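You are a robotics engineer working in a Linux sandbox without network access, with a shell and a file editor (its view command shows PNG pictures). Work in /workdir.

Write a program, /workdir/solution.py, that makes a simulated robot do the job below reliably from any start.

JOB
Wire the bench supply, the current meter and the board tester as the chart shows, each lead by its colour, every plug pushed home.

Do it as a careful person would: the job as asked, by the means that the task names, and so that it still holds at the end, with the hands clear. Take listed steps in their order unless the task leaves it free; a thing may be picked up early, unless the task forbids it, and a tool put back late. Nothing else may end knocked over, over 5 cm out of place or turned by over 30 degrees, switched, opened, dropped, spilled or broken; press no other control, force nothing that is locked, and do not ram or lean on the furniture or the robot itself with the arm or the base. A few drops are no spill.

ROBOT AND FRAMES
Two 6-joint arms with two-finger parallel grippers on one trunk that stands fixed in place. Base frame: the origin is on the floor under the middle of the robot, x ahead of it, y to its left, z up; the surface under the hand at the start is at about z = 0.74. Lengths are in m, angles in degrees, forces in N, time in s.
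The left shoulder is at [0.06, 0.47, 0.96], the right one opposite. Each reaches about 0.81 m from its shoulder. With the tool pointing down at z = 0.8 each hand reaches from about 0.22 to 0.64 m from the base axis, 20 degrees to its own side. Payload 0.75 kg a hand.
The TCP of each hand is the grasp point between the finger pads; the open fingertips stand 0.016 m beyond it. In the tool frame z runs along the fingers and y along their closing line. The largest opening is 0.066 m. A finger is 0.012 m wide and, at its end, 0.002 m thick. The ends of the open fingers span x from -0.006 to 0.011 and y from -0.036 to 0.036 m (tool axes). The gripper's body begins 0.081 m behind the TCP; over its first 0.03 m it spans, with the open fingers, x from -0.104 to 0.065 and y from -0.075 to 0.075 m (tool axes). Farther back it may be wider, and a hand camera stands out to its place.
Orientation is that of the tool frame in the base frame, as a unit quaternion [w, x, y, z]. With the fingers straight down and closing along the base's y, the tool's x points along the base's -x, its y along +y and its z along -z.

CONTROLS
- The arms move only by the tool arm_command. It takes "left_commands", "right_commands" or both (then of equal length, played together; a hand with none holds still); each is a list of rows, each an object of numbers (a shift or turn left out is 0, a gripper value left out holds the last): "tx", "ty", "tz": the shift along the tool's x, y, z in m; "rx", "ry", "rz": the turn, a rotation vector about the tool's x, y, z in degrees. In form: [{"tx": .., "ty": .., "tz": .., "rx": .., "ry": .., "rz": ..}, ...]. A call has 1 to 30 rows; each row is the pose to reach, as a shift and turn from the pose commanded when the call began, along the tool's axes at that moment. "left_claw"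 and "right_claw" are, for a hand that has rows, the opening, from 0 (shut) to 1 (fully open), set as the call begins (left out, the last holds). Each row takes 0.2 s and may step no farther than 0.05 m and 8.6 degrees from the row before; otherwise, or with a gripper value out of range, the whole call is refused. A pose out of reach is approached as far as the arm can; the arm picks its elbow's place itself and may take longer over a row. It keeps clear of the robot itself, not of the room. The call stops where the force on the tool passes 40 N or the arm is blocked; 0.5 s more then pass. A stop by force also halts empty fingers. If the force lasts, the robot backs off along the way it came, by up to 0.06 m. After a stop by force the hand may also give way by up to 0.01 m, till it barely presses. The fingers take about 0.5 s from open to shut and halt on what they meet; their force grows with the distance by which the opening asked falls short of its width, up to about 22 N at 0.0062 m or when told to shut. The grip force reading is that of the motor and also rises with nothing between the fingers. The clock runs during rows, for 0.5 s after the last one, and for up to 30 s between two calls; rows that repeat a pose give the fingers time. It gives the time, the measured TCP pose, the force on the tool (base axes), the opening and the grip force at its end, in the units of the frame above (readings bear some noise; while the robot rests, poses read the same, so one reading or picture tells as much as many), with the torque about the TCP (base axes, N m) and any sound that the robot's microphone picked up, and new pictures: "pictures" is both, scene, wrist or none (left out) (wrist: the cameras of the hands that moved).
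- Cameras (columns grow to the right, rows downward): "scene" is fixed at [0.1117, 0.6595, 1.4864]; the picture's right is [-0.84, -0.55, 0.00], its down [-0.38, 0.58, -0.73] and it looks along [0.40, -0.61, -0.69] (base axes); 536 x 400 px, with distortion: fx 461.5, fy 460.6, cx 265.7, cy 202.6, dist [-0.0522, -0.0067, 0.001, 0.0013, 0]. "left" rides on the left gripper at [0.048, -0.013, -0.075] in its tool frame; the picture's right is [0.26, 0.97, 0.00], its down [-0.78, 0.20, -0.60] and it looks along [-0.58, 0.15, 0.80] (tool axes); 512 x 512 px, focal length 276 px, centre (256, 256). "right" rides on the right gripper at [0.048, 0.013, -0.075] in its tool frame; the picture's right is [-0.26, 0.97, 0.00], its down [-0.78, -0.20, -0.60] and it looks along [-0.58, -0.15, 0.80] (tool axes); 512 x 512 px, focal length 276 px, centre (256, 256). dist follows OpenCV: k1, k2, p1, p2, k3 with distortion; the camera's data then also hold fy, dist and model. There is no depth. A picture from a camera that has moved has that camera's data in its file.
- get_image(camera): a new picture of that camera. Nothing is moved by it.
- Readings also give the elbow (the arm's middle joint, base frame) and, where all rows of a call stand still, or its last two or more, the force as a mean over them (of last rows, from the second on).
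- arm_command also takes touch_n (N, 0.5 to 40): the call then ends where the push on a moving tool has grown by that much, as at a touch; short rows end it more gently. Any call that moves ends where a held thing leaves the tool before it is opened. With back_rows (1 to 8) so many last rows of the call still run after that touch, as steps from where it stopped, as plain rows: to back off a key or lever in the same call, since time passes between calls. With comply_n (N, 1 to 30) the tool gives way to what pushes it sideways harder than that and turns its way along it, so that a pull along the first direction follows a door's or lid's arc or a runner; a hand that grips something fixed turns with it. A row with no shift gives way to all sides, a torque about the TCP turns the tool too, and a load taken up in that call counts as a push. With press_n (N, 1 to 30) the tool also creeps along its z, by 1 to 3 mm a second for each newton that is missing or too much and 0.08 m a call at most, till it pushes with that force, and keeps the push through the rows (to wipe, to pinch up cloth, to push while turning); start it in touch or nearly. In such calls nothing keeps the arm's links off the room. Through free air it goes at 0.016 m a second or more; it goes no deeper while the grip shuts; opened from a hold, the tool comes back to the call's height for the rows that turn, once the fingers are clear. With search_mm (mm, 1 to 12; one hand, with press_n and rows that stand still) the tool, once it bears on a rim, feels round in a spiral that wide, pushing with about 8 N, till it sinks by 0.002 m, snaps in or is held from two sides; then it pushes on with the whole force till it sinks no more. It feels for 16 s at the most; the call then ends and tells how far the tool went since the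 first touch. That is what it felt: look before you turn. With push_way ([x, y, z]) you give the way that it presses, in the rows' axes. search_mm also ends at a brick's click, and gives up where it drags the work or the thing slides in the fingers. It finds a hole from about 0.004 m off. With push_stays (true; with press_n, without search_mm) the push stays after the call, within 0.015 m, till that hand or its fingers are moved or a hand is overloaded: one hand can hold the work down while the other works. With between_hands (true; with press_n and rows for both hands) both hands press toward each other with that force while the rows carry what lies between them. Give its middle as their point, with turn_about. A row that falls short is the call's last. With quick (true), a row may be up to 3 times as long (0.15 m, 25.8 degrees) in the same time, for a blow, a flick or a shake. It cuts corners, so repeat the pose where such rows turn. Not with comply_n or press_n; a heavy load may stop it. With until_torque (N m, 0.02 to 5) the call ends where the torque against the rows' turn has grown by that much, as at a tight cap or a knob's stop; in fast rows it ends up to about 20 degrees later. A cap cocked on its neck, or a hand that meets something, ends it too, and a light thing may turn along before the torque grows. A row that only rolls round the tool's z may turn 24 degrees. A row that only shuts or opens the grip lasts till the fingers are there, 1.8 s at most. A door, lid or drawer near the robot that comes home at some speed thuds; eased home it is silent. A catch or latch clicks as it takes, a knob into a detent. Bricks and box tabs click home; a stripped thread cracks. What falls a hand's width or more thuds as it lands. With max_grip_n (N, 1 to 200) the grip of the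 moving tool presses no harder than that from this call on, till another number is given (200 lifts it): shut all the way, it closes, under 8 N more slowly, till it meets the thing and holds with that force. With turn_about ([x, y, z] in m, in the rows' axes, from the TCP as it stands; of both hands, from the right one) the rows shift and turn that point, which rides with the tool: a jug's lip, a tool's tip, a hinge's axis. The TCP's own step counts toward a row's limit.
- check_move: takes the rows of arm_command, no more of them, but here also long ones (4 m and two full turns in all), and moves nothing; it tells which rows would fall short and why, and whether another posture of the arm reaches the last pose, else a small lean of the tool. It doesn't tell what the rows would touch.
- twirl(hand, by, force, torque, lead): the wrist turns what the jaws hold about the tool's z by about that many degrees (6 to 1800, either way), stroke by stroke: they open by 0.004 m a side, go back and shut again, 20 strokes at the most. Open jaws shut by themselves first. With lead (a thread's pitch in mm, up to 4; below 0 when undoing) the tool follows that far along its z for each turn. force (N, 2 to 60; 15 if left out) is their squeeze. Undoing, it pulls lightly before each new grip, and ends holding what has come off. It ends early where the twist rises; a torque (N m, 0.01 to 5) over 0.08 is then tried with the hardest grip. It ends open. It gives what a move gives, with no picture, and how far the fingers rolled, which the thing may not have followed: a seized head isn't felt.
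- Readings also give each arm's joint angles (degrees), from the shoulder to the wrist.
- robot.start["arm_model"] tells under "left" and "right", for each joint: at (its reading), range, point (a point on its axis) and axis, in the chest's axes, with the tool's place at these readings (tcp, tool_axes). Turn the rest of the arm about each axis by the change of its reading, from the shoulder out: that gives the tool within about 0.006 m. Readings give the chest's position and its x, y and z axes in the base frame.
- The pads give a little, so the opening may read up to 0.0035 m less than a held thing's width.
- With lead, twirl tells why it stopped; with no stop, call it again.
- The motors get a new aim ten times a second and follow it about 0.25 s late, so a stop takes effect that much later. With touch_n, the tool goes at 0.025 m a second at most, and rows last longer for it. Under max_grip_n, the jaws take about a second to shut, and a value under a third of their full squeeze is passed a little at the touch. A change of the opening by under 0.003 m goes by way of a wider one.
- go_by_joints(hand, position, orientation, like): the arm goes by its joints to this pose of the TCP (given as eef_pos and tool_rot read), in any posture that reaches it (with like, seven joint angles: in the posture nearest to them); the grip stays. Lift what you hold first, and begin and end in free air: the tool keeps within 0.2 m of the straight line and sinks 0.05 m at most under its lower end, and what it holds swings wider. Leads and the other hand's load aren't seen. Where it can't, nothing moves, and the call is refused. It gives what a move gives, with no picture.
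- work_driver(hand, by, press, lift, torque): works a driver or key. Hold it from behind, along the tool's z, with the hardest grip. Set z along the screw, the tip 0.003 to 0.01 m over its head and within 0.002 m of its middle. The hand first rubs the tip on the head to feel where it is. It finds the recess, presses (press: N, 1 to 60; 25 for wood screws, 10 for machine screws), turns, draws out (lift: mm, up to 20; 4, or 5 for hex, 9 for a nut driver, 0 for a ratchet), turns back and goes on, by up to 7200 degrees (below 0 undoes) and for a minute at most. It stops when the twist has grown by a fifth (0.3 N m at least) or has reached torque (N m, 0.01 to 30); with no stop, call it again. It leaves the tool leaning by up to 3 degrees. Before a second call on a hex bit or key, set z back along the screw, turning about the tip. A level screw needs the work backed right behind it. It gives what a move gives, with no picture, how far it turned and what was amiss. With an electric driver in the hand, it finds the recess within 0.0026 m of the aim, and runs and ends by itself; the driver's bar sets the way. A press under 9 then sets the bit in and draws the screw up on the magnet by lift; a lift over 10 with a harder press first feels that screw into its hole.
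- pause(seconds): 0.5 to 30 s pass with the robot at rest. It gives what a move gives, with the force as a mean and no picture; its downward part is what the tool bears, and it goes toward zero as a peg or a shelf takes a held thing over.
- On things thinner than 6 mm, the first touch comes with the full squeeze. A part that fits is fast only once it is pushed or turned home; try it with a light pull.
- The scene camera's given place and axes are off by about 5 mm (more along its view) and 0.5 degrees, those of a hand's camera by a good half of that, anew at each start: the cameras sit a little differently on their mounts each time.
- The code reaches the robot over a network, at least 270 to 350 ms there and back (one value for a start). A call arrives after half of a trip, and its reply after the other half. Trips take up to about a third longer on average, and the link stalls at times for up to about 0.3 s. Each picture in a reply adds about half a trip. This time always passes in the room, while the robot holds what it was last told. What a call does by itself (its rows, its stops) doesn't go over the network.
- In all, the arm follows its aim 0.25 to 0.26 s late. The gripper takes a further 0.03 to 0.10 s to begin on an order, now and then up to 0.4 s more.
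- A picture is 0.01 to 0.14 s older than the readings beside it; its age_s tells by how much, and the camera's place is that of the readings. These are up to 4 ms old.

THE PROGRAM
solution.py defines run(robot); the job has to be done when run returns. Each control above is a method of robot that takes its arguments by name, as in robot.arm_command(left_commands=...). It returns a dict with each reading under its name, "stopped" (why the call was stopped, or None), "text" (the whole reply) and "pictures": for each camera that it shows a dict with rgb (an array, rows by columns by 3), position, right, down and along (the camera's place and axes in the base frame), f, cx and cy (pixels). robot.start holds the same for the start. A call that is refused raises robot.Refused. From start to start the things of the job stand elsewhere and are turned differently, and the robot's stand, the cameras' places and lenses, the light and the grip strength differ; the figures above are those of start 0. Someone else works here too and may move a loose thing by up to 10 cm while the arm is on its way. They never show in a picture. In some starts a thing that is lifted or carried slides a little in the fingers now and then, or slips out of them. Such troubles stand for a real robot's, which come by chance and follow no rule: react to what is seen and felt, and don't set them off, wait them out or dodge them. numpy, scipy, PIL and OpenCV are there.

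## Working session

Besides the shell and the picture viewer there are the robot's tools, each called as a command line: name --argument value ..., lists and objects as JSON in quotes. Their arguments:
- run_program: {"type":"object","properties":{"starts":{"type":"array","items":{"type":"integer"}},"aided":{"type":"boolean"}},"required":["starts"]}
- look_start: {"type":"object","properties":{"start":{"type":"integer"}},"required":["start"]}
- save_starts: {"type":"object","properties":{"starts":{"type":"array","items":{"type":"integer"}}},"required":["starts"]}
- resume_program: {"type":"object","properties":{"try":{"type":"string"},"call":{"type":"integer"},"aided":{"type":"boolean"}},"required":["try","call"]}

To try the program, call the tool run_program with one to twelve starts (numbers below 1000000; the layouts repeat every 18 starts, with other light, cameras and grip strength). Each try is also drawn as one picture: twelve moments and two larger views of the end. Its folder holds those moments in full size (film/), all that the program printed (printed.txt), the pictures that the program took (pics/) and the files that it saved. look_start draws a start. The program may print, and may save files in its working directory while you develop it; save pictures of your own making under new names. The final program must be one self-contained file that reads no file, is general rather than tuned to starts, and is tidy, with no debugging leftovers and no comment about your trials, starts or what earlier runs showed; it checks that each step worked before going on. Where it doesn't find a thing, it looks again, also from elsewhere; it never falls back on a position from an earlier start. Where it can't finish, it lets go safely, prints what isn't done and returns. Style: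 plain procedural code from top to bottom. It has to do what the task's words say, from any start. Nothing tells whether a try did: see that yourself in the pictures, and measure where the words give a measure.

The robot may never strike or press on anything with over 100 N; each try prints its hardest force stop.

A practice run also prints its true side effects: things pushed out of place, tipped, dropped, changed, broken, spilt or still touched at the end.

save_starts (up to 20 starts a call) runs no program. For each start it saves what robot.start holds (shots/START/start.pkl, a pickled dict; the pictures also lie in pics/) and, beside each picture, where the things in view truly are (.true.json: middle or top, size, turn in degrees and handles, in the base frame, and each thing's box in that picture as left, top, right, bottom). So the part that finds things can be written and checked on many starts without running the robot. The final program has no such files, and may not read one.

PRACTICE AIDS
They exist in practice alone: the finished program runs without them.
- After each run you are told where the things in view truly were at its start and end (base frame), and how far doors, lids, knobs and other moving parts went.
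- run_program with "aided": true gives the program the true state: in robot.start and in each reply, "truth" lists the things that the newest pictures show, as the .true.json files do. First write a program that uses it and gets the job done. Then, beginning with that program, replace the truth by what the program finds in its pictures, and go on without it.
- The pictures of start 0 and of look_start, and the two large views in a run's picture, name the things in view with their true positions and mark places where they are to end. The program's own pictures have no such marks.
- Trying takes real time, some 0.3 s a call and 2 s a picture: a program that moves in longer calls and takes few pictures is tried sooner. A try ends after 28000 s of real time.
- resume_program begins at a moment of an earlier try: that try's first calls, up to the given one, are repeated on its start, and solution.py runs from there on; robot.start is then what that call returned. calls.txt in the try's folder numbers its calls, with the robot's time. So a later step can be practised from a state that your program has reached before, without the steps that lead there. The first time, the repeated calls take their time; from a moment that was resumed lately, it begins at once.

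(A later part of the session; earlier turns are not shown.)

View /workdir/runs/016_start10/film.png

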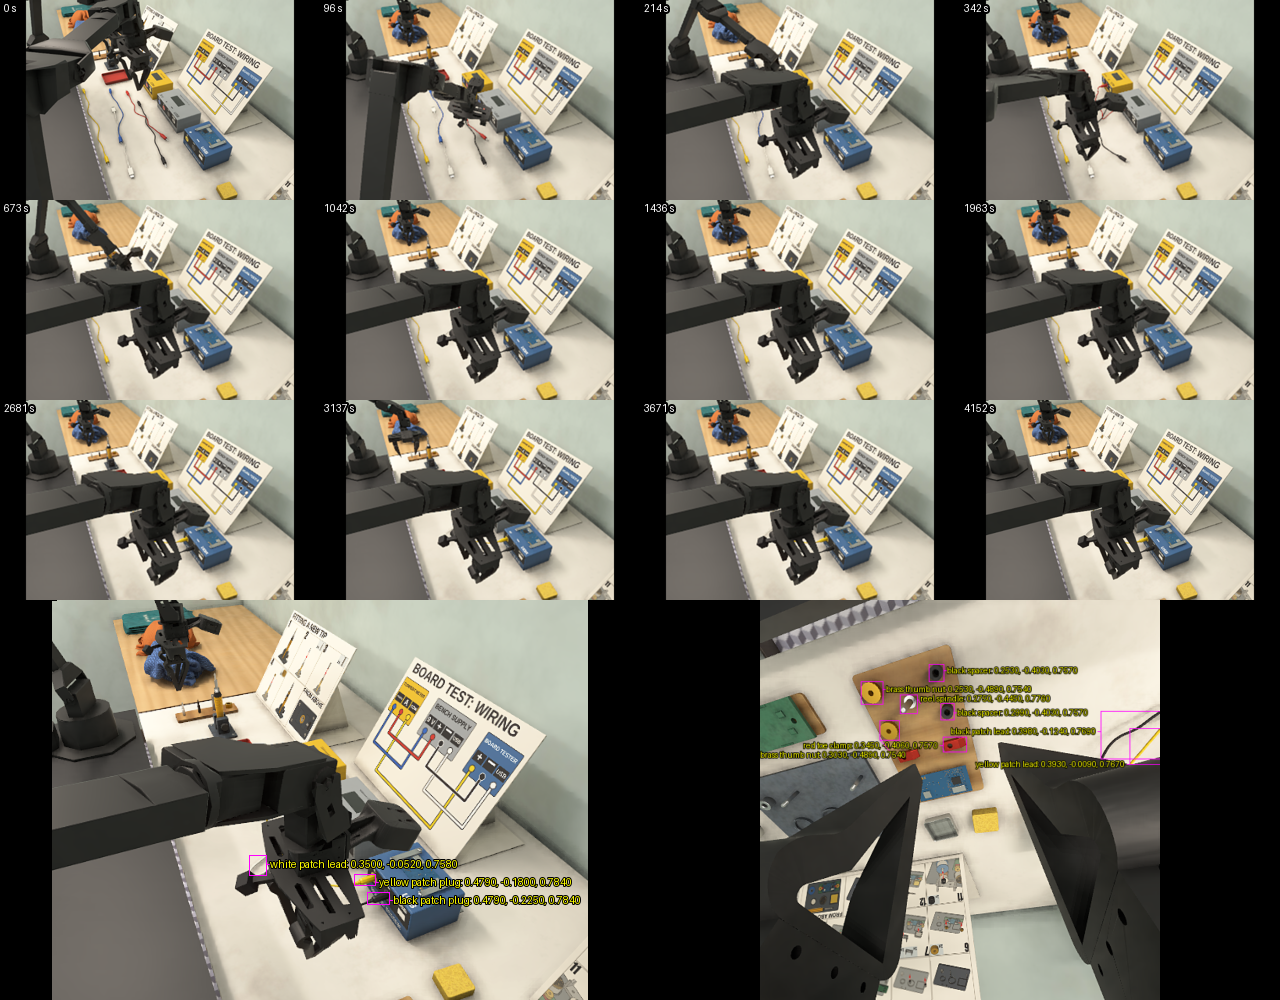

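```bash
cd /workdir; ls; ls parts dev runs; wc -l parts/*; cat parts/10_head.py parts/20_kin.py
```

```text
dev
parts
pics
runs
shots
solution.py
start0
v
dev:
an.py
armfit.py
armfit0.pkl
base.py
build.py
calshow.py
caltest.py
ev.py
exp1.py
fingerfit.py
fingerfit2.py
lib.py
mont.py
pic.py
plot.py
rect.py
sfm.py
sfm0.pkl
sfm0t.pkl
sheet.py
t1.py
t10.py
t11.py
t12.py
t13.py
t14.py
t15.py
t16.py
t17.py
t18.py
t19.py
t2.py
t20.py
t21.py
t22.py
t23.py
t24.py
t25.py
t26.py
t27.py
t28.py
t29.py
t3.py
t30.py
t31.py
t4.py
t5.py
t6.py
t7.py
t8.py
t9.py
wrap.py
x_calib.py
x_ik.py
zoom.py

parts:
10_head.py
20_kin.py
30_edges.py
40_calib.py
50_motion.py
60_plugs.py
62_plan.py
70_search.py
80_work.py

runs:
002_start1
003_start0
004_start0
005_start0
006_start0
007_start0
008_start0
009_start0
010_start0
011_start10
011_start14
011_start17
011_start4
012_start0
013_start0
013_start10
013_start4
014_start0
015_start0
016_start0
016_start10
016_start12
016_start16
   70 parts/10_head.py
   87 parts/20_kin.py
  106 parts/30_edges.py
  165 parts/40_calib.py
  144 parts/50_motion.py
  186 parts/60_plugs.py
  166 parts/62_plan.py
   91 parts/70_search.py
  337 parts/80_work.py
 1352 total
"""Wires the current meter, the bench supply and the board tester with their five leads.

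The hand cameras first find the three instrument fronts, which also serve to calibrate both arms.
Each plug is then looked for, gripped, measured in the fingers, pushed into its socket and checked.
Lengths are in metres and angles in degrees unless a name or a comment says otherwise.
"""
from types import SimpleNamespace

import cv2
import numpy as np
from scipy.optimize import least_squares
from scipy.spatial.transform import Rotation

MM = 0.001
HANDS = ("left", "right")
SIDE = {"left": 1, "right": -1}
UP = np.array([0.0, 0.0, 1.0])
GREY = np.ones(3) / np.sqrt(3)

# The instruments: case colour, width of the dark panel, and each socket's lead colour and place
# (to the left of the panel's middle). The chart joins the two sockets of each colour.
BOXES = {
    "meter": ((215, 170, 30), 134 * MM, {"blue": 45 * MM, "red": 0.0, "yellow": -45 * MM}),
    "supply": ((130, 135, 135), 184 * MM, {"blue": 68 * MM, "red": 24 * MM, "black": -20 * MM, "white": -66 * MM}),
    "tester": ((35, 80, 130), 134 * MM, {"yellow": 45 * MM, "black": 0.0, "white": -45 * MM}),
}
PAINT = {"blue": (60, 110, 200), "red": (205, 60, 55), "yellow": (230, 200, 50), "black": (50, 50, 52),
         "white": (205, 205, 200)}
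SOCKET_HEIGHT = 44 * MM
PANEL_TOP, PANEL_BOTTOM = 23.9 * MM, -17.8 * MM
RING_RADIUS = 10.6 * MM
PLATE_HALF = (10.4 * MM, 6.45 * MM)

# A plug's metal, body and boot as cross-sections in mm: place along the plug, half width, half height and
# corner cut. x points to the tip and is zero at the shoulder, which meets the panel when the plug is home.
BOOT = [(-28, 3.5, 3.5, 2), (-38, 2.25, 2.25, 1.3)]
ROUND_BODY = [(0, 5.1, 5.1, 3), (-0.8, 5.9, 5.9, 3.45), (-24.8, 5.9, 5.9, 3.45), (-27.8, 4.5, 4.5, 2.6)]
FLAT_BODY = [(0, 6.8, 3.2, 1.1), (-1.1, 7.9, 4.3, 1.1), (-26.6, 7.9, 4.3, 1.1), (-27.7, 6.8, 3.2, 1.1)]
BANANA = [[(16, 0.8, 0.8, 0.5), (14, 2, 2, 1.2), (0, 2, 2, 1.2)], ROUND_BODY, BOOT]
BARREL = [[(10, 1.2, 1.2, 0.7), (7.8, 2.7, 2.7, 1.6), (0, 2.7, 2.7, 1.6)], ROUND_BODY, BOOT]
USB = [[(9, 5.3, 1.1, 0.4), (7.1, 6.5, 2, 0.5), (0, 6.5, 2, 0.5)], FLAT_BODY, BOOT]
PLUGS = {"black": BANANA, "red": BANANA, "white": USB, "blue": BARREL, "yellow": BANANA}
MIDDLE = np.array([-14 * MM, 0, 0])
PINCH = np.array([-11 * MM, 0, 0])
# The colour step from the surroundings into a plug; zero stands for any step.
TINT = {"red": (0.82, -0.41, -0.41), "yellow": (0.5, 0.3, -0.8), "blue": (-0.63, -0.13, 0.76),
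        "black": (-0.35, -0.35, -0.35), "white": (0, 0, 0)}

OPEN_GAP = 66 * MM
# How hard the joints pull toward their aim, in N m a radian.
STIFFNESS = np.array([66.0, 265.0, 227.0, 57.0, 100.0, 100.0])

# One finger as convex parts in the tool frame; y is measured outward from its pad.
FINGER = [np.array(part) * MM for part in (
    [(7.8, 0, 16.2), (-1.6, 0, 16.2), (-25.5, 6.6, -49.8), (8.2, 1.9, 16.2), (18.5, 24, -34.8), (-1.6, 2, 16.2),
     (-14, 26, -45), (16, 7, -35)],
    [(x, y, z) for x, z in ((17, -35), (22, -40), (25, -46), (24.5, -53), (19, -60), (-25, -50), (-23, -58))
     for y in (6.8, 40)],
    [(x, y, z) for x in (-18, 19) for y in (7.5, 40) for z in (-59, -76)])]
# The rest of the hand, and the robot's own deck, as ranges of x, y and z in mm.
HAND_BLOCKS = [((-25, 25), (-75, 75), (-99, -71)), ((25, 66), (-26, 26), (-111, -66)),
               ((-104, 25), (-50, 50), (-160, -88))]
DECK = ((-100, 175), (-700, 700), (700, 837))

# The part of the table that is searched: its corner and its size in cells of 1 mm.
AREA_CORNER, AREA_CELLS = np.array([0.17, -0.6]), (450, 1200)
# Places over the table to look from (x, y, height, heading); each round is tried only while a plug is missing.
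SURVEY_SPOTS = [[(0.25, 0.26, 0.19, 0), (0.25, 0.05, 0.19, 0), (0.25, -0.05, 0.19, 0), (0.25, -0.26, 0.19, 0)],
                [(0.39, y, 0.15, 0) for y in (0.36, 0.2, 0.06, -0.06, -0.2, -0.34)],
                [(0.27, y, 0.16, -90 * np.sign(y)) for y in (0.42, 0.26, 0.1, -0.1, -0.26, -0.42)]]


# ---------------------------------------------------------------- poses and arm geometry

def turn(vector):
    """The rotation matrix of a rotation vector in degrees."""
    return cv2.Rodrigues(np.radians(np.asarray(vector, float)))[0]


def turn_between(a, b):
    """The rotation vector, along the axes of a, that turns a into b."""
    return Rotation.from_matrix(a.T @ b).as_rotvec(degrees=True)


def about_z(angle):
    c, s = np.cos(np.radians(angle)), np.sin(np.radians(angle))
    return np.array([[c, -s, 0], [s, c, 0], [0, 0, 1]])


def about_y(angle):
    c, s = np.cos(np.radians(angle)), np.sin(np.radians(angle))
    return np.array([[c, 0, s], [0, 1, 0], [-s, 0, c]])


def compose(a, b):
    """Poses are pairs of position and axes; this gives pose b, known in the frame of a, in the outer frame."""
    return a[0] + a[1] @ b[0], a[1] @ b[1]


def invert(a):
    return -a[1].T @ a[0], a[1].T


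def place(pose, points):
    return points @ pose[1].T + pose[0]


def shifted(pose, shift):
    """The pose moved along its own axes."""
    return pose[0] + pose[1] @ shift, pose[1]


def heading(axes):
    return np.degrees(np.arctan2(axes[1, 0], axes[0, 0]))


def tool_axes(yaw, pitch, roll=0):
    """Fingers down, leaning forward by pitch, rolled about the forward line, which points along yaw."""
    return about_z(yaw) @ turn([roll, 0, 0]) @ about_y(-pitch) @ np.diag([-1.0, 1.0, -1.0])


def arm_chain(hand, joints):
    """A point on each joint's axis, the axes, and the tool pose."""
    sign = -SIDE[hand]
    waist = about_z(sign * joints[0])
    upper = waist @ about_y(joints[1])
    fore = upper @ about_y(joints[2])
    rolled = fore @ about_z(sign * joints[3])
    tool = rolled @ about_y(joints[4]) @ about_z(sign * joints[5])
    shoulder = np.array([0.06, 0.47 * SIDE[hand], 0.96])
    elbow = shoulder + upper @ [0.06, 0, 0.3]
    wrist = elbow + 0.3 * fore[:, 2]
    tcp = wrist + 0.2 * tool[:, 2]
    axes = [sign * UP, waist[:, 1], waist[:, 1], sign * fore[:, 2], rolled[:, 1], sign * tool[:, 2]]
    return np.array([shoulder, shoulder, elbow, wrist, wrist, tcp]), np.array(axes), (tcp, tool)


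def forward(hand, joints):
    return arm_chain(hand, joints)[2]


def inverse(hand, pose):
    """The joint angles for a tool pose; beyond reach, those of the stretched arm."""
    sign = -SIDE[hand]
    wrist = pose[0] - 0.2 * pose[1][:, 2] - [0.06, 0.47 * SIDE[hand], 0.96]
    upper, offset = np.hypot(0.06, 0.3), np.arctan2(0.06, 0.3)
    bend = np.arccos(np.clip((wrist @ wrist - upper ** 2 - 0.09) / (0.6 * upper), -1, 1))
    lean = np.arctan2(np.hypot(*wrist[:2]), wrist[2]) - np.arctan2(0.3 * np.sin(bend), upper + 0.3 * np.cos(bend))
    waist = np.arctan2(wrist[1], wrist[0])
    m = (about_z(np.degrees(waist)) @ about_y(np.degrees(lean + bend))).T @ pose[1]
    return np.degrees([sign * waist, lean - offset, bend + offset, sign * np.arctan2(m[1, 2], m[0, 2]),
                       np.arccos(np.clip(m[2, 2], -1, 1)), sign * np.arctan2(m[2, 1], -m[2, 0])])


def read_pose(reply, hand):
    w, x, y, z = reply[hand + "_tool_rot"]
    return np.array(reply[hand + "_eef_pos"], float), Rotation.from_quat([x, y, z, w]).as_matrix()
```

```bash
cd /workdir; cat parts/80_work.py
```

```text
# ---------------------------------------------------------------- picking up and putting down

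def look_again(job, hand, lead, plug, grip):
    """Hovers over the place where a plug was seen and gives its pose now, or None where it is gone."""
    view = look_from(job, hand, hover_pose(plug, grip), approach_gap(lead), 0.002)
    found = find_plugs(job, view, lead, expected=plug) if view else []
    best = max(found, key=lambda fit: fit.sureness - 3 * apart(fit.pose, plug), default=None)
    return best.pose if best and apart(best.pose, plug) < 0.12 else None


def holding(job, hand, lead):
    return -4 * MM < gap_now(job, hand) - plug_size(lead)[1] < 1.5 * MM


def load_of(job, hand, lead):
    return [place(job.arms[hand].held, part) for part in plug_parts(lead)]


def let_go(job, hand, lead):
    """Opens the fingers a little and draws them away from the plug."""
    set_gap(job, hand, approach_gap(lead) + 2 * MM)
    job.arms[hand].held = None
    position, axes = pose_now(job, hand)
    upward = UP - axes[2, 1] * axes[:, 1]
    go(job, hand, (position + 0.032 * upward - 0.012 * axes[:, 2], axes), stride=0.02)


def close_on(job, hand, lead, plug, grip):
    """Shuts the fingers on a plug and notes its pose in the tool's frame; tells whether they hold it."""
    if not (set_gap(job, hand, 0.0) and holding(job, hand, lead)):
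        return False
    position = compose(invert(plug), pose_now(job, hand))[0] @ grip_frame(grip) * (1, 0, 1)
    job.arms[hand].held = invert((position, grip_frame(grip).T @ grip[1]))
    return True


def pick_up(job, hand, lead, plug, grip):
    """Comes down on a plug that the hand hovers over, looks once more, grips and lifts it."""
    above = over_plug(plug, grip, 0.016)
    if not (go(job, hand, above, stride=0.015) and settle(job, hand, above[0], 0.8 * MM)):
        return False
    view = look(job, hand)
    fit = fit_plug(lead, view, camera_of(job, view), plug, (3, 2, 1, 1, 2, 4), ((0, 0),), lead == "white")
    plug = level(job, lead, fit.pose)
    return (fit.share > 0.4 and go(job, hand, over_plug(plug, grip, -2 * MM), stride=0.006)
            and close_on(job, hand, lead, plug, grip)
            and go(job, hand, hover_pose(plug, grip), stride=0.02) and holding(job, hand, lead))


def carry(job, hand, lead, pose, rise, picture=False):
    """Takes the held plug over this tool pose and lowers it there; tells whether it is still held."""
    return (travel(job, hand, raised(pose, rise), load=load_of(job, hand, lead))
            and go(job, hand, pose, picture=picture, stride=0.015) and holding(job, hand, lead))


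def measure_held(job, hand, lead):
    """Finds the plug's pose in the fingers with the hand camera; tells whether it could be made out."""
    arm, view = job.arms[hand], look(job, hand)
    for spread, starts, enough in (
            ((1.5, 0.5, 1, 2, 10, 1.5), [(0, tilt) for tilt in (0, -10, 10)], 0.7),
            ((4, 0.5, 3, 5, 25, 2), [(along, tilt) for along in (0, -6, 6) for tilt in (0, -15, 15, -35, 35)], 0.5)):
        fit = fit_plug(lead, view, arm.mount, arm.held, spread, starts, lead == "white", PINCH)
        if fit.share > enough and fit.count > 30:
            arm.held = fit.pose
            return True
    return False


def free_spots(job, socket, near):
    """Poses for a plug on the table before its socket, the barest and the nearest to y = near first."""
    lead, front = socket[0], socket_pose(job, *socket)[0]
    outward = 1 if socket == sockets_of(lead)[0] else -1
    footprint = np.array([(x, y, 0) for x in range(-40, 17, 2) for y in range(-16, 17, 2)]) * MM
    spots = []
    for back in np.arange(0.08, 0.21, 0.015):
        for y in np.arange(min(near, front[1]) - 0.08, max(near, front[1]) + 0.08, 0.02):
            for yaw in (0, 30, 60, 85):
                plug = level(job, lead, (np.array([front[0] - back, y, 0]), about_z(yaw * outward)))
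                cells = np.round((place(plug, footprint)[:, :2] - AREA_CORNER) / MM).astype(int)
                clutter = job.clutter[tuple(np.clip(cells, 0, np.subtract(AREA_CELLS, 1)).T)].mean()
                spots.append((25 * clutter + 8 * abs(y - front[1]) + 6 * abs(y - near) + 8 * abs(back - 0.11), plug))
    return [plug for _, plug in sorted(spots, key=lambda spot: spot[0])]


def put_down(job, hand, socket):
    """Lays the held plug where it can be gripped well, and notes where it lies."""
    lead, held = socket[0], job.arms[hand].held
    fingers = invert(held)[1][:, 2]
    pitch = np.clip(np.degrees(np.arctan2(fingers[0], -fingers[2])), -10, 45)
    parts = load_of(job, hand, lead) + finger_parts(gap_now(job, hand))
    options = []
    for plug in free_spots(job, socket, pose_now(job, hand)[0][1]):
        axes = tool_axes(heading(plug[1]), pitch)
        pose = place(plug, MIDDLE) - axes @ place(held, MIDDLE), axes
        pose = raised(pose, job.table + 1 * MM - lowest(pose, parts))
        if all(feasible(job, hand, raised(pose, rise), approach_gap(lead), 0.012) for rise in (0, 0.04)):
            plan = direct_grip(job, socket, plug)
            options.append((len(options) / 5 + (plan.cost if plan else 100), plug, pose))
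            if len(options) == 15:
                break
    laid = any(carry(job, hand, lead, pose, 0.035) and not job.lying[lead].append(plug) or not holding(job, hand, lead)
               for _, plug, pose in sorted(options, key=lambda option: option[0])[:3])
    if not laid or not holding(job, hand, lead):
        job.lying[lead] = []
    let_go(job, hand, lead)


# ---------------------------------------------------------------- pushing home

def push_lead(hand, joints, force):
    """By how much the aim of each joint must lead it for the tool to push with this force."""
    points, axes, pose = arm_chain(hand, joints)
    return np.degrees(np.cross(axes, pose[0] - points) @ force / STIFFNESS)


def push(job, hand, socket, home, run_up=()):
    """Moves the held plug along its socket's axis toward the tool pose home; gives how deep its tip got.

    The joints are soft and stick, so the run-up keeps them all moving one way and corrects their aim
    at each of its stops. The force then grows only as the tip gets in, till the plug snaps home or stalls.
    """
    arm, length, way = job.arms[hand], plug_size(socket[0])[0], socket_pose(job, *socket)[1][:, 0]
    tip, snaps = place(arm.held, np.array([length, 0, 0])), job.snaps

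    def lag(depth):
        return place(home, tip) + (depth - length) * way - place(pose_now(job, hand), tip)

    def on_axis(depth):
        return joints_for(arm, (home[0] + (depth - length) * way, home[1]))

    def correction(shift):
        now = joints_now(job, hand)
        return with_position(hand, now, forward(hand, now)[0] + shift) - now

    down, up = slack(hand, on_axis(0))
    lead, trim = np.where(on_axis(0) > on_axis(-5 * MM), up, down), np.zeros(6)
    for depth in run_up:
        if not send(job, hand, [on_axis(depth) + lead + trim] * 2):
            return -way @ lag(0)
        trim = np.clip(trim + 0.6 * correction(lag(depth)), -0.5, 0.5)
    depth, force, stalls = -way @ lag(0), 0.0, 0
    for _ in range(25):
        goal, snapped = on_axis(depth + 2.5 * MM), job.snaps > snaps
        aim = goal + lead + trim + push_lead(hand, goal, force * way) + 0.5 * correction(lag(0)[2] * UP)
        if not send(job, hand, [aim] * 2):
            break
        gain, depth = -way @ lag(0) - depth, -way @ lag(0)
        most = np.interp(depth, (1 * MM, 3 * MM, 6 * MM), (2.5, 7, 16))
        most = min(most, 16 * 0.058 / np.linalg.norm(forward(hand, goal + push_lead(hand, goal, 16 * way))[0] - forward(hand, goal)[0]))
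        stalls = stalls + 1 if gain < 0.3 * MM and force >= most - 0.5 else 0
        if snapped or stalls == 2 or depth > length + 4 * MM:
            break
        force = float(np.clip(force + 1.5 * (2 - gain / MM), 0, most))
    if arm.aim_known:
        now = joints_now(job, hand)
        send(job, hand, list(np.linspace(arm.aim, now + np.mean(slack(hand, now), axis=0), 6)[1:]))
    if job.snaps > snaps:
        job.snapped.add(socket)
    return depth


def insert(job, hand, socket):
    """Carries the held plug to its socket and pushes it in; tells whether it sticks there."""
    lead, arm = socket[0], job.arms[hand]
    length, axis = plug_size(lead)[0], socket_pose(job, *socket)

    def lined_up(back):
        option = insertion_roll(job, hand, socket, invert(arm.held))
        return option and line_up(job, socket, option[1], invert(arm.held), back)

    if not (lined_up(0) and carry(job, hand, lead, lined_up(0.09), 0.02, picture=True) and measure_held(job, hand, lead)):
        return False
    for nudge in np.array([(0, 0, 0), (0, 0, 0.7), (0, 0, -0.7)]) * MM:
        if not (lined_up(0) and go(job, hand, lined_up(length + 0.024), picture=True, stride=0.015)
                and holding(job, hand, lead)):
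            return False
        measure_held(job, hand, lead)
        sight_boxes(job, look(job, hand))
        calibrate(job)
        home = lined_up(0)
        if not home:
            return False
        push(job, hand, socket, (home[0] + nudge, home[1]), np.array([-13, -8.5, -4.5, -1.5]) * MM)
        if socket in job.snapped or not holding(job, hand, lead):
            return socket in job.snapped
        measure_held(job, hand, lead)
        seat = compose(invert(axis), compose(pose_now(job, hand), arm.held))
        if seat[0][0] + length > 5 * MM and np.linalg.norm(seat[0][1:]) < 2.5 * MM:
            return True
        position, axes = pose_now(job, hand)
        go(job, hand, (position - 0.025 * axis[1][:, 0], axes), stride=0.01)
    return False


# ---------------------------------------------------------------- checking

def inspect(job, hand, socket):
    """The pose, counted from home, of the plug that sticks in this socket, or None where none is seen."""
    lead, name = socket
    outline, tip, pictures = front_outline(name), np.array([plug_size(lead)[0], 0, 0]), 0
    for yaw, pitch in ((-40, 15), (0, 20), (40, 20), (-40, 25), (-60, 30), (0, 35)):
        pose = compose(socket_pose(job, *socket), (MIDDLE, tool_axes(yaw * SIDE[hand], pitch)))
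        view = pictures < 2 and look_from(job, hand, shifted(pose, [-0.008, 0, -0.062]), 0.04)
        if view:
            pictures += 1
            camera = camera_of(job, view)
            front = fit_pose([view], [camera], job.boxes[name], lambda *_: outline, (0.7, 0.7, 0.4, 0.1, 0.1, 0.2), (3, 2, 2))
            home = shifted(front.pose, [0, BOXES[name][2][lead], 0])
            fit = fit_plug(lead, view, camera, home, (8, 0.4, 0.3, 2 if lead == "white" else 15, 2, 2),
                           [(-back, 0) for back in (0, 3, 6, 9, 12)], pivot=np.zeros(3))
            if fit.share < 0.5 and socket not in job.snapped:
                hanging = shifted(compose(home, ((2 * MM, 0, 0), about_y(-20))), -tip)
                fit = fit_plug(lead, view, camera, hanging, (3, 1, 1, 10, 15, 10),
                               [(0, tilt) for tilt in (-20, -10, 0, 10)], pivot=tip)
            if fit.share > (0.35 if socket in job.snapped else 0.5) and fit.count > 30:
                return compose(invert(home), fit.pose)
    return None


def grip_seated(job, hand, socket, seat):
    """Takes a fresh, deep grip on the plug that sticks in this socket; tells whether the fingers hold it."""
    lead, droop = socket[0], np.degrees(np.arcsin(seat[1][2, 0]))
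    plug = compose(socket_pose(job, *socket), (seat[0], about_z(heading(seat[1])) @ about_y(-droop)))
    for roll in (0,) if lead == "white" else (0, -10, 10, -20, 20):
        for pitch in (30, 35, 40, 45):
            grip = grip_pose(lead, pitch - droop, roll, 0.011)
            pose = over_plug(plug, grip, 0, 2 * MM)
            above = raised(shifted(pose, (0, 0, -0.012)), 0.025)
            if all(feasible(job, hand, stop, approach_gap(lead), 0.001, socket) for stop in (pose, above)):
                return (travel(job, hand, above, approach_gap(lead)) and go(job, hand, pose, stride=0.012)
                        and settle(job, hand, pose[0], 1 * MM) and close_on(job, hand, lead, plug, grip))
    return False


def make_fast(job, hand, socket):
    """Looks at a socket: a plug short of home is pushed on, one that hangs askew is taken out and laid down."""
    lead, length = socket[0], plug_size(socket[0])[0]
    job.home.discard(socket)
    for attempt in range(4):
        seat = inspect(job, hand, socket)
        if seat is None and socket not in job.snapped:
            job.filled.discard(socket)
            return
        job.filled.add(socket)
        back, way = -seat[0][0] if seat else 0.0, socket_pose(job, *socket)[1][:, 0]
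        if back < 1 * MM and (socket in job.snapped or attempt > 0):
            job.home.add(socket)
            return
        if grip_seated(job, hand, socket, seat):
            position, axes = pose_now(job, hand)
            if seat[1][0, 0] < np.cos(np.radians(8)) or back > length - 2 * MM:
                job.filled.discard(socket)
                job.snapped.discard(socket)
                go(job, hand, (position - 0.05 * way, axes), stride=0.01)
                put_down(job, hand, socket)
                return
            push(job, hand, socket, (position + back * way, axes))
        let_go(job, hand, lead)


# ---------------------------------------------------------------- the job

def plug_in(job, socket):
    """Finds a loose plug of this socket's lead and brings it home, trying anew after each mishap."""
    lead, near, missed = socket[0], socket_pose(job, *socket)[0][1], 0
    for _ in range(10):
        if not job.lying[lead]:
            survey(job, [lead], near)
        lying = job.lying[lead]
        if not lying:
            return
        lying.sort(key=lambda pose: pose[0][1], reverse=socket != sockets_of(lead)[0])
        shallow = missed % 3 == 2
        plan = (not shallow and direct_grip(job, socket, lying[-1])) or lifting_grip(job, socket, lying[-1], shallow)
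        if not plan:
            return
        hand, believed = plan.hand, lying.pop()
        plug, near = look_again(job, hand, lead, believed, plan.grip), believed[0][1]
        if not plug:
            job.mistaken.append((lead, believed))
            lying.clear()
            continue
        lying[:] = [pose for pose in lying if apart(pose, plug) > 0.02] + [plug]
        if apart(plug, believed) > 0.015 or not can_grip(job, hand, lead, plug, plan.grip, 0.002):
            continue
        if not pick_up(job, hand, lead, plug, plan.grip):
            missed += 1
            let_go(job, hand, lead)
            continue
        lying.pop()
        missed, sticks = 0, plan.direct and insert(job, hand, socket)
        if not sticks and holding(job, hand, lead):
            put_down(job, hand, socket)
            continue
        near = pose_now(job, hand)[0][1]
        let_go(job, hand, lead)
        make_fast(job, hand, socket)
        if socket in job.filled:
            return
        lying.clear()


def nearer_hand(job, socket):
    grip = grip_pose(socket[0], 30)
    return min(HANDS, key=lambda hand: (insertion_roll(job, hand, socket, grip) or (100,))[0]
               - SIDE[hand] * socket_pose(job, *socket)[0][1])


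def wire(job):
    """Plugs in the leads that lie nearest to the instruments first, then checks every socket once more."""
    survey(job, list(PLUGS), -0.3)
    leads = sorted(PLUGS, key=lambda lead: -max([0] + [pose[0][0] for pose in job.lying[lead]]))
    for _ in range(3):
        for lead in leads:
            for socket in sorted(open_sockets(job, lead), key=lambda socket: socket[1] != "supply"):
                plug_in(job, socket)
        for socket in sorted(job.filled, key=lambda socket: socket_pose(job, *socket)[0][1]):
            make_fast(job, nearer_hand(job, socket), socket)
        if len(job.home) == 2 * len(PLUGS):
            return
        for lead in leads:
            job.lying[lead] = []


def run(robot):
    job = new_job(robot)
    for hand in HANDS:
        park(job, hand)
    if all([learn_arm(job, hand) for hand in HANDS]) and len(job.boxes) == len(BOXES):
        wire(job)
    else:
        print("The three instruments could not all be made out.")
    park(job, job.busy)
    undone = [f"{lead} at the {name}" for lead in PLUGS for _, name in sockets_of(lead) if (lead, name) not in job.home]
    print("Not plugged home: " + ", ".join(undone) if undone else "All five leads are plugged home.")
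```

```bash
cd /workdir; cat parts/30_edges.py parts/40_calib.py parts/50_motion.py
```

```text
# ---------------------------------------------------------------- pictures and edges

def project(view, points):
    """Pixels of points that are given in the camera's frame."""
    return points[..., :2] / np.maximum(points[..., 2:], 0.002) * view.focal + view.centre


def sample(image, pixels):
    grid = np.asarray(pixels, np.float32).reshape(len(pixels), -1, 2)
    values = cv2.remap(image, grid, None, cv2.INTER_LINEAR, borderValue=0)
    return values.reshape(pixels.shape[:-1] + image.shape[2:])


def fill_hull(mask, pixels, value):
    hull = cv2.convexHull(np.round(np.clip(pixels, -4000, 4000) * 8).astype(np.int32))
    cv2.fillConvexPoly(mask, hull, value, shift=3)


def finger_parts(gap, parts=FINGER):
    return [(part + [0, gap / 2, 0]) * [1, side, 1] for side in (-1, 1) for part in parts]


def clear_of_fingers(view, mount):
    """For each pixel, how many pixels it lies from the fingers and the picture's border."""
    mask = np.zeros(view.image.shape[:2], np.uint8)
    mask[1:-1, 1:-1] = 1
    for part in finger_parts(view.gap):
        fill_hull(mask, project(view, place(invert(mount), part)), 0)
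    return cv2.distanceTransform(mask, cv2.DIST_L2, 3)


def segment(a, b, spacing, contrast):
    """Outline points from a to b: rows of point, direction and the colour step from left to right."""
    a, b = np.asarray(a, float), np.asarray(b, float)
    length = np.linalg.norm(b - a)
    count = max(1, int(round(length / spacing)))
    points = a + np.outer((np.arange(count) + 0.5) / count, b - a)
    return np.c_[points, np.tile(np.r_[(b - a) / length, contrast], (count, 1))]


def find_edges(view, local, outline, reach):
    """Looks across each outline point for its edge; local is the outline's pose in the camera's frame."""
    if not len(outline):
        return SimpleNamespace(points=np.zeros((0, 3)), pixels=np.zeros((0, 2)), across=np.zeros((0, 2)), weight=[])
    points = place(local, outline[:, :3])
    pixels = project(view, points)
    along = project(view, points + 1e-4 * outline[:, 3:6] @ local[1].T) - pixels
    along /= np.maximum(np.linalg.norm(along, axis=1, keepdims=True), 1e-9)
    across = along[:, ::-1] * [-1, 1]
    steps = np.arange(-reach - 1, reach + 1.1, 0.5)
    line = pixels[:, None] + steps[:, None] * across[:, None]
    profile = sum(sample(view.image, line + k * along[:, None]) for k in (-1, 0, 1)) / 3
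    slope = profile[:, 2:] - profile[:, :-2]
    strength = np.where(outline[:, 6:].any(axis=1)[:, None], np.einsum("nsc,nc->ns", slope, outline[:, 6:]),
                        np.linalg.norm(slope, axis=2))
    before, peak, after = strength[:, :-2], strength[:, 1:-1], strength[:, 2:]
    rating = np.where((peak >= before) & (peak > after), peak, 0) / (1 + (steps[2:-2] / reach) ** 2 * 2)
    best = np.arange(len(outline)), rating.argmax(axis=1)
    before, peak, after = before[best], peak[best], after[best]
    offset = steps[2:-2][best[1]] + 0.25 * (before - after) / np.minimum(before - 2 * peak + after, -1e-6)
    found = pixels + np.clip(offset, -reach, reach)[:, None] * across
    visible = (points[:, 2] > 0.02) & (np.minimum(sample(view.clear, pixels), sample(view.clear, found)) > 2.5)
    weight = np.where(rating[best] > 0, np.clip((peak - 3) / 12, 0, 1), 0)
    return SimpleNamespace(points=outline[visible, :3], pixels=found[visible], across=across[visible],
                           weight=weight[visible])


def edge_errors(view, local, edges):
    return np.sum((project(view, place(local, edges.points)) - edges.pixels) * edges.across, axis=1)


def fit_pose(views, cameras, pose, outline_of, spread, reaches, prior=None):
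    """Moves a pose till its outline lies on the edges of the pictures.

    spread tells how far it may stray from the prior pose: three shifts in mm and three turns, along
    the prior's axes. Gives the pose, its covariance, the number of outline points in view, and the
    share of them that lie on an edge.
    """
    prior = prior or pose
    spread = np.asarray(spread, float)
    to_cameras = [invert(camera) for camera in cameras]

    def moved(x):
        return compose(prior, (x[:3] * MM, turn(x[3:])))

    def errors(x):
        trial = moved(x)
        return np.concatenate([edge_errors(v, compose(c, trial), e) for v, c, e in zip(views, to_cameras, edges)])

    x = np.r_[prior[1].T @ (pose[0] - prior[0]) / MM, turn_between(prior[1], pose[1])]
    for reach in reaches:
        local = [compose(c, moved(x)) for c in to_cameras]
        edges = [find_edges(v, p, outline_of(v, p), reach) for v, p in zip(views, local)]
        weight = np.concatenate([e.weight for e in edges])
        if len(weight) < 8:
            return SimpleNamespace(pose=moved(x), covariance=np.diag(spread ** 2), count=0, share=0.0)
        slopes = (np.array([errors(x + 0.01 * step) for step in np.eye(6)]) - errors(x)).T / 0.01
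        for scale in (reach, reach / 2, reach / 3):
            error = errors(x)
            trust = weight / (1 + (error / max(scale, 0.7)) ** 2) ** 2
            covariance = np.linalg.inv(slopes.T @ (slopes * trust[:, None]) + np.diag(spread ** -2))
            x = x - covariance @ (slopes.T @ (trust * error) + x / spread ** 2)
    share = float(np.mean(weight * (np.abs(errors(x)) < 1)))
    return SimpleNamespace(pose=moved(x), covariance=covariance, count=len(weight), share=share)


# ---------------------------------------------------------------- calibration on the instrument fronts

def true_pose(arm, joints):
    """Where the tool really is at these joint readings."""
    position, axes = forward(arm.hand, joints + arm.offsets)
    return position + arm.shift, axes


def joints_for(arm, pose):
    """The joint readings at which the tool really has this pose."""
    return inverse(arm.hand, (pose[0] - arm.shift, pose[1])) - arm.offsets


def camera_of(job, view):
    arm = job.arms[view.hand]
    return compose(true_pose(arm, view.joints), arm.mount)


def view_of(job, reply, hand):
    picture = reply["pictures"][hand]
    view = SimpleNamespace(hand=hand, image=np.asarray(picture["rgb"], np.float32), focal=picture["f"],
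                           centre=np.array([picture["cx"], picture["cy"]]) - 0.5, gap=reply[hand + "_finger_gap"],
                           joints=inverse(hand, read_pose(reply, hand)))
    view.clear = clear_of_fingers(view, job.arms[hand].mount)
    return view


def finger_outline(view, _):
    rows = []
    for side in (-1, 1):
        blade = (FINGER[0] + [0, view.gap / 2, 0]) * [1, side, 1]
        for a, b, begin, end, spacing in ((0, 1, 0.2, 0.8, 0.4), (1, 2, 0.04, 0.85, 1.5), (4, 3, 0.45, 0.95, 1.5)):
            span = blade[b] - blade[a]
            rows.append(segment(blade[a] + begin * span, blade[a] + end * span, spacing * MM, side * GREY))
    return np.vstack(rows)


def calibrate_mount(arm, views):
    """Finds the camera's place on the hand from the outline of the fingers."""
    whole = np.pad(np.full(np.subtract(views[0].clear.shape, 8), 9, np.float32), 4)
    bare = [SimpleNamespace(**{**vars(view), "clear": whole}) for view in views]
    fit = fit_pose(bare, [(np.zeros(3), np.eye(3))] * len(views), invert(arm.mount), finger_outline,
                   (4, 4, 4, 0.3, 0.3, 0.3), (24, 16, 10, 6, 3, 2), invert(arm.given_mount))
    if fit.share > 0.4:
        arm.mount = invert(fit.pose)
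    for view in views:
        view.clear = clear_of_fingers(view, arm.mount)
    return fit.share > 0.4


def front_outline(name):
    """The borders of an instrument's panel and sockets; x points into the case, y left, z up."""
    colour, width, sockets = BOXES[name]
    step = np.subtract(PAINT["black"], colour)
    step, half = step / np.linalg.norm(step), width / 2 - 3 * MM
    rows = [segment((0, half, PANEL_TOP), (0, -half, PANEL_TOP), 5 * MM, step),
            segment((0, -half, PANEL_BOTTOM), (0, half, PANEL_BOTTOM), 5 * MM, step)]
    for lead, y in sockets.items():
        if lead == "white":
            corners = np.array([(0, 1, 1), (0, -1, 1), (0, -1, -1), (0, 1, -1)]) * (0, *PLATE_HALF)
        else:
            angle = np.linspace(0, 2 * np.pi, 28, endpoint=False)
            corners = RING_RADIUS * 1.006 * np.c_[0 * angle, np.cos(angle), np.sin(angle)]
        corners = corners + (-0.3 * MM, y, 0)
        for a, b in zip(corners, np.roll(corners, -1, axis=0)):
            rows.append(segment(0.85 * a + 0.15 * b, 0.15 * a + 0.85 * b, 2 * MM, GREY))
    return np.vstack(rows)


def match_front(view, camera, name, pose, margin):
    """Slides a drawing of the front over the picture, within its plane; gives the match and the best pose."""
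    colour, width, sockets = BOXES[name]
    cell = 1.5 * MM

    def grid(wide, high):
        columns, rows = int((width / 2 + wide) / cell), int(high / cell)
        return np.meshgrid(np.arange(-columns, columns + 1) * cell, np.arange(-26 - rows, 19 + rows) * cell)

    y, z = grid(0, 0)
    drawing = np.where(((z > PANEL_BOTTOM) & (z < PANEL_TOP))[..., None], PAINT["black"], colour).astype(np.float32)
    for lead, middle in sockets.items():
        plate = (abs(y - middle) < PLATE_HALF[0]) & (abs(z) < PLATE_HALF[1])
        drawing[plate if lead == "white" else np.hypot(y - middle, z) < RING_RADIUS] = PAINT[lead]
    y, z = grid(*margin)
    pixels = project(view, place(compose(invert(camera), pose), np.dstack([0 * y, y, z])))
    seen = np.repeat((sample(view.clear, pixels) > 1)[..., None], 3, axis=2).astype(np.float32)
    image, drawing = (sample(view.image, pixels) - 100) * seen, drawing - 100

    def sums(a, b):
        return cv2.matchTemplate(a, b, cv2.TM_CCORR)

    ones = np.ones_like(drawing)
    count, mean_image, mean_drawing = np.maximum(sums(seen, ones), 1), sums(image, ones), sums(seen, drawing)
    scatter = (sums(image ** 2, ones) - mean_image ** 2 / count) * (sums(seen, drawing ** 2) - mean_drawing ** 2 / count)
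    match = (sums(image, drawing) - mean_image * mean_drawing / count) / np.sqrt(np.maximum(scatter, 1e6))
    match *= np.clip((count / ones.size - 0.2) / 0.25, 0, 1) * (0.8 + 0.2 * count / ones.size)
    best = np.unravel_index(match.argmax(), match.shape)
    rise, left = (np.array(best) - (np.array(match.shape) - 1) / 2) * cell
    return float(match[best]), shifted(pose, [0, left, rise])


def sight_boxes(job, view):
    """Notes where the picture shows the instrument fronts; those not known yet are searched for widely."""
    camera = camera_of(job, view)
    for name in BOXES:
        if name in job.boxes:
            guesses, margin = [job.boxes[name]], (0.03, 0.03)
        else:
            guesses = [(np.array([x, camera[0][1], job.table + SOCKET_HEIGHT]), about_z(yaw))
                       for x in np.arange(0.40, 0.65, 0.03) for yaw in (-12, 0, 12)]
            margin = (0.4, 0.04)
        match, pose = max((match_front(view, camera, name, guess, margin) for guess in guesses), key=lambda m: m[0])
        distance = np.linalg.norm(pose[0] - camera[0])
        if match < 0.5 or distance > 0.45 or pose[1][:, 0] @ (pose[0] - camera[0]) < 0.4 * distance:
            continue
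        outline = front_outline(name)
        spread = (15, 10, 10, 3, 3, 3) if name in job.boxes else (30, 20, 20, 4, 4, 8)
        fit = fit_pose([view], [camera], pose, lambda *_: outline, spread, (6, 4, 3, 2, 2))
        if fit.share > 0.65 and fit.count > 0.4 * len(outline):
            weight = np.linalg.cholesky(np.linalg.inv(0.3 * fit.covariance + np.diag([0.04] * 3 + [0.005] * 3))).T
            job.sightings.append(SimpleNamespace(hand=view.hand, joints=view.joints, name=name, weight=weight,
                                                 local=compose(invert(camera), fit.pose)))
            job.boxes.setdefault(name, (fit.pose[0], about_z(heading(fit.pose[1]))))


def calibrate(job):
    """Fits the joint offsets of both arms and the places of the instruments to all sightings."""
    names = list(job.boxes)
    arms = [job.arms[hand] for hand in HANDS]

    def adopt(x):
        for arm, values in zip(arms, x[:18].reshape(2, 9)):
            arm.offsets, arm.shift = values[:6], values[6:] * MM
        job.table = x[18] * MM
        for name, (ahead, left, yaw) in zip(names, x[19:].reshape(-1, 3)):
            job.boxes[name] = np.array([ahead * MM, left * MM, job.table + SOCKET_HEIGHT]), about_z(yaw)

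    def errors(x):
        adopt(x)
        seen = [compose(invert(job.boxes[s.name]), compose(camera_of(job, s), s.local)) for s in job.sightings]
        slips = np.c_[[pose[0] / MM for pose in seen],
                      Rotation.from_matrix([pose[1] for pose in seen]).as_rotvec(degrees=True)]
        return np.r_[np.einsum("nij,nj->ni", [s.weight for s in job.sightings], slips).ravel(),
                     x[:18] / np.tile([1, 0.5, 0.5, 3, 2, 3, 3, 3, 3], 2), (x[18] - 740) / 2]

    if job.sightings:
        start = np.concatenate([np.r_[arm.offsets, arm.shift / MM] for arm in arms] + [[job.table / MM]]
                               + [np.r_[job.boxes[n][0][:2] / MM, heading(job.boxes[n][1])] for n in names])
        adopt(least_squares(errors, start, loss="soft_l1", f_scale=2, max_nfev=15).x)


def new_job(robot):
    job = SimpleNamespace(robot=robot, reply=robot.start, arms={}, boxes={}, sightings=[], table=0.74,
                          filled=set(), snapped=set(), home=set(), lying={lead: [] for lead in PLUGS}, mistaken=[],
                          clutter=np.full(AREA_CELLS, 0.3, np.float32), busy=None, snaps=0)
    for hand in HANDS:
        picture = robot.start["pictures"][hand]
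        axes = Rotation.from_matrix(np.c_[picture["right"], picture["down"], picture["along"]]).as_matrix()
        pose = read_pose(robot.start, hand)
        mount = compose(invert(pose), (np.array(picture["position"], float), axes))
        job.arms[hand] = SimpleNamespace(hand=hand, aim=inverse(hand, pose), aim_known=False, mount=mount,
                                         given_mount=mount, offsets=np.zeros(6), shift=np.zeros(3), held=None)
    return job


# ---------------------------------------------------------------- moving

def joints_now(job, hand):
    return inverse(hand, read_pose(job.reply, hand))


def pose_now(job, hand):
    return true_pose(job.arms[hand], joints_now(job, hand))


def gap_now(job, hand):
    return job.reply[hand + "_finger_gap"]


def reachable(joints, leeway=0):
    """Inside the joint ranges, and away from the stretched elbow and the straight wrist."""
    return bool(np.all(joints >= np.subtract((-170, -95, 31, -150, 10, -168), leeway))
                and np.all(joints <= np.add((170, 63, 168, 150, 119, 168), leeway)))


def with_position(hand, joints, position):
    """The same wrist angles, with the first three joints changed so that the tool is at position."""
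    joints = joints.copy()
    for _ in range(4):
        points, axes, pose = arm_chain(hand, joints)
        step = np.linalg.lstsq(np.cross(axes[:3], pose[0] - points[:3]).T, position - pose[0], rcond=None)[0]
        joints[:3] += np.clip(np.degrees(step), -15, 15)
    return joints


def glide(hand, start, goal, stride=0.035):
    """Joint angles for the rows of a straight, eased move; the wrist joints turn evenly."""
    begin, end = forward(hand, start), forward(hand, goal)
    sweep = max(np.linalg.norm(turn_between(begin[1], end[1])), np.abs(goal - start).max())
    count = int(np.ceil(1.3 * max(np.linalg.norm(end[0] - begin[0]) / stride, sweep / 6, 0.1)))
    shares = np.arange(1, count + 1) / count
    shares -= 0.3 * np.sin(2 * np.pi * shares) / (2 * np.pi)
    return [with_position(hand, start + share * (goal - start), begin[0] + share * (end[0] - begin[0]))
            for share in shares]


def take_aim(job, hand):
    """Rows count from the last command, which is unknown at first and after a stop: this sets a known one."""
    arm, now = job.arms[hand], joints_now(job, hand)
    aim = now + np.mean(slack(hand, now), axis=0)
    position, axes = forward(hand, aim)
    x, y, z, w = Rotation.from_matrix(axes).as_quat()
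    try:
        job.reply = job.robot.go_by_joints(hand=hand, position=position.tolist(), orientation=[w, x, y, z],
                                           like=job.reply[hand + "_joint angles"])
        arm.aim, arm.aim_known = aim, not job.reply["stopped"]
    except job.robot.Refused:
        arm.aim = now


def send(job, hand, path, gap=None, picture=False):
    """Plays the rows that lead through these joint angles; tells whether they ran to their end."""
    arm = job.arms[hand]
    if not arm.aim_known:
        take_aim(job, hand)
    poses = [forward(hand, arm.aim)]
    for joints in path:
        pose, last = forward(hand, joints), poses[-1]
        shift, twist = pose[0] - last[0], turn_between(last[1], pose[1])
        count = int(max(np.linalg.norm(shift) / 0.045, np.linalg.norm(twist) / 8)) + 1
        poses += [(last[0] + shift * k / count, last[1] @ turn(twist * k / count)) for k in range(1, count + 1)]
    while len(poses) > 1:
        origin, rows = poses[0], []
        for position, axes in poses[1:31]:
            twist = turn_between(origin[1], axes)
            rows.append(dict(zip(("tx", "ty", "tz", "rx", "ry", "rz"),
                                 np.r_[origin[1].T @ (position - origin[0]), twist].tolist())))
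            if np.linalg.norm(twist) > 120:
                break
        poses = poses[len(rows):]
        order = {hand + "_commands": rows, "pictures": "wrist" if picture and len(poses) == 1 else "none"}
        if gap is not None:
            order[hand + "_claw"] = min(1.0, gap / OPEN_GAP)
        job.reply = job.robot.arm_command(**order)
        job.snaps += "snap" in str(job.reply.get("heard"))
        if job.reply["stopped"]:
            arm.aim, arm.aim_known = joints_now(job, hand), False
            return False
    arm.aim = path[-1]
    return True


def slack(hand, joints):
    """By how much each joint's aim must differ from its angle to turn it down, and to turn it up."""
    points = arm_chain(hand, joints)[0]
    reach = np.linalg.norm((points[3] - points[0])[:2])
    return (np.array([-0.08, 0.3 - 4.3 * reach, -0.65, -0.15, -0.1, -0.15]),
            np.array([0.06, 0.15 - 1.15 * reach, -0.08, 0.15, 0.1, 0.15]))


def aim_for(job, hand, goal):
    """The joint angles to command so that the joints, with their weight and friction, come to rest at goal."""
    now = joints_now(job, hand)
    down, up = slack(hand, goal)
    lead = np.clip(job.arms[hand].aim - now, down - 0.5, up + 0.4)
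    lead = np.where(np.abs(goal - now) > 2, (down + up) / 2, lead)
    lead = np.where(goal > now + 0.02, np.maximum(lead, up), lead)
    return goal + np.where(goal < now - 0.02, np.minimum(lead, down), lead)


def arrived(job, hand, pose):
    """An arm that falls short of a pose also leaves its command there."""
    arm = job.arms[hand]
    arm.aim_known &= bool(np.linalg.norm(pose_now(job, hand)[0] - pose[0]) < 0.015)
    return arm.aim_known


def go(job, hand, pose, gap=None, picture=False, stride=0.035):
    """A straight move to a true pose of the tool; tells whether it got there."""
    arm = job.arms[hand]
    path = glide(hand, arm.aim, aim_for(job, hand, joints_for(arm, pose)), stride)
    return send(job, hand, path + path[-1:] * 2, gap, picture) and arrived(job, hand, pose)


def set_gap(job, hand, gap):
    if not job.arms[hand].aim_known:
        take_aim(job, hand)
    return send(job, hand, [job.arms[hand].aim] * 4, gap)


def settle(job, hand, position, tolerance):
    """Nudges the first three joints till the tool is at position; tells whether nothing stopped them."""
    arm = job.arms[hand]
    for _ in range(4):
        if np.linalg.norm(pose_now(job, hand)[0] - position) < tolerance:
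            break
        goal = with_position(hand, joints_now(job, hand) + arm.offsets, position - arm.shift) - arm.offsets
        if not send(job, hand, [np.r_[aim_for(job, hand, goal)[:3], arm.aim[3:]]] * 2):
            return False
    return True


def look(job, hand):
    """The newest picture of this hand's camera; one is taken if the last reply holds none."""
    if hand not in job.reply.get("pictures", {}):
        send(job, hand, [job.arms[hand].aim], picture=True)
    return view_of(job, job.reply, hand)
```

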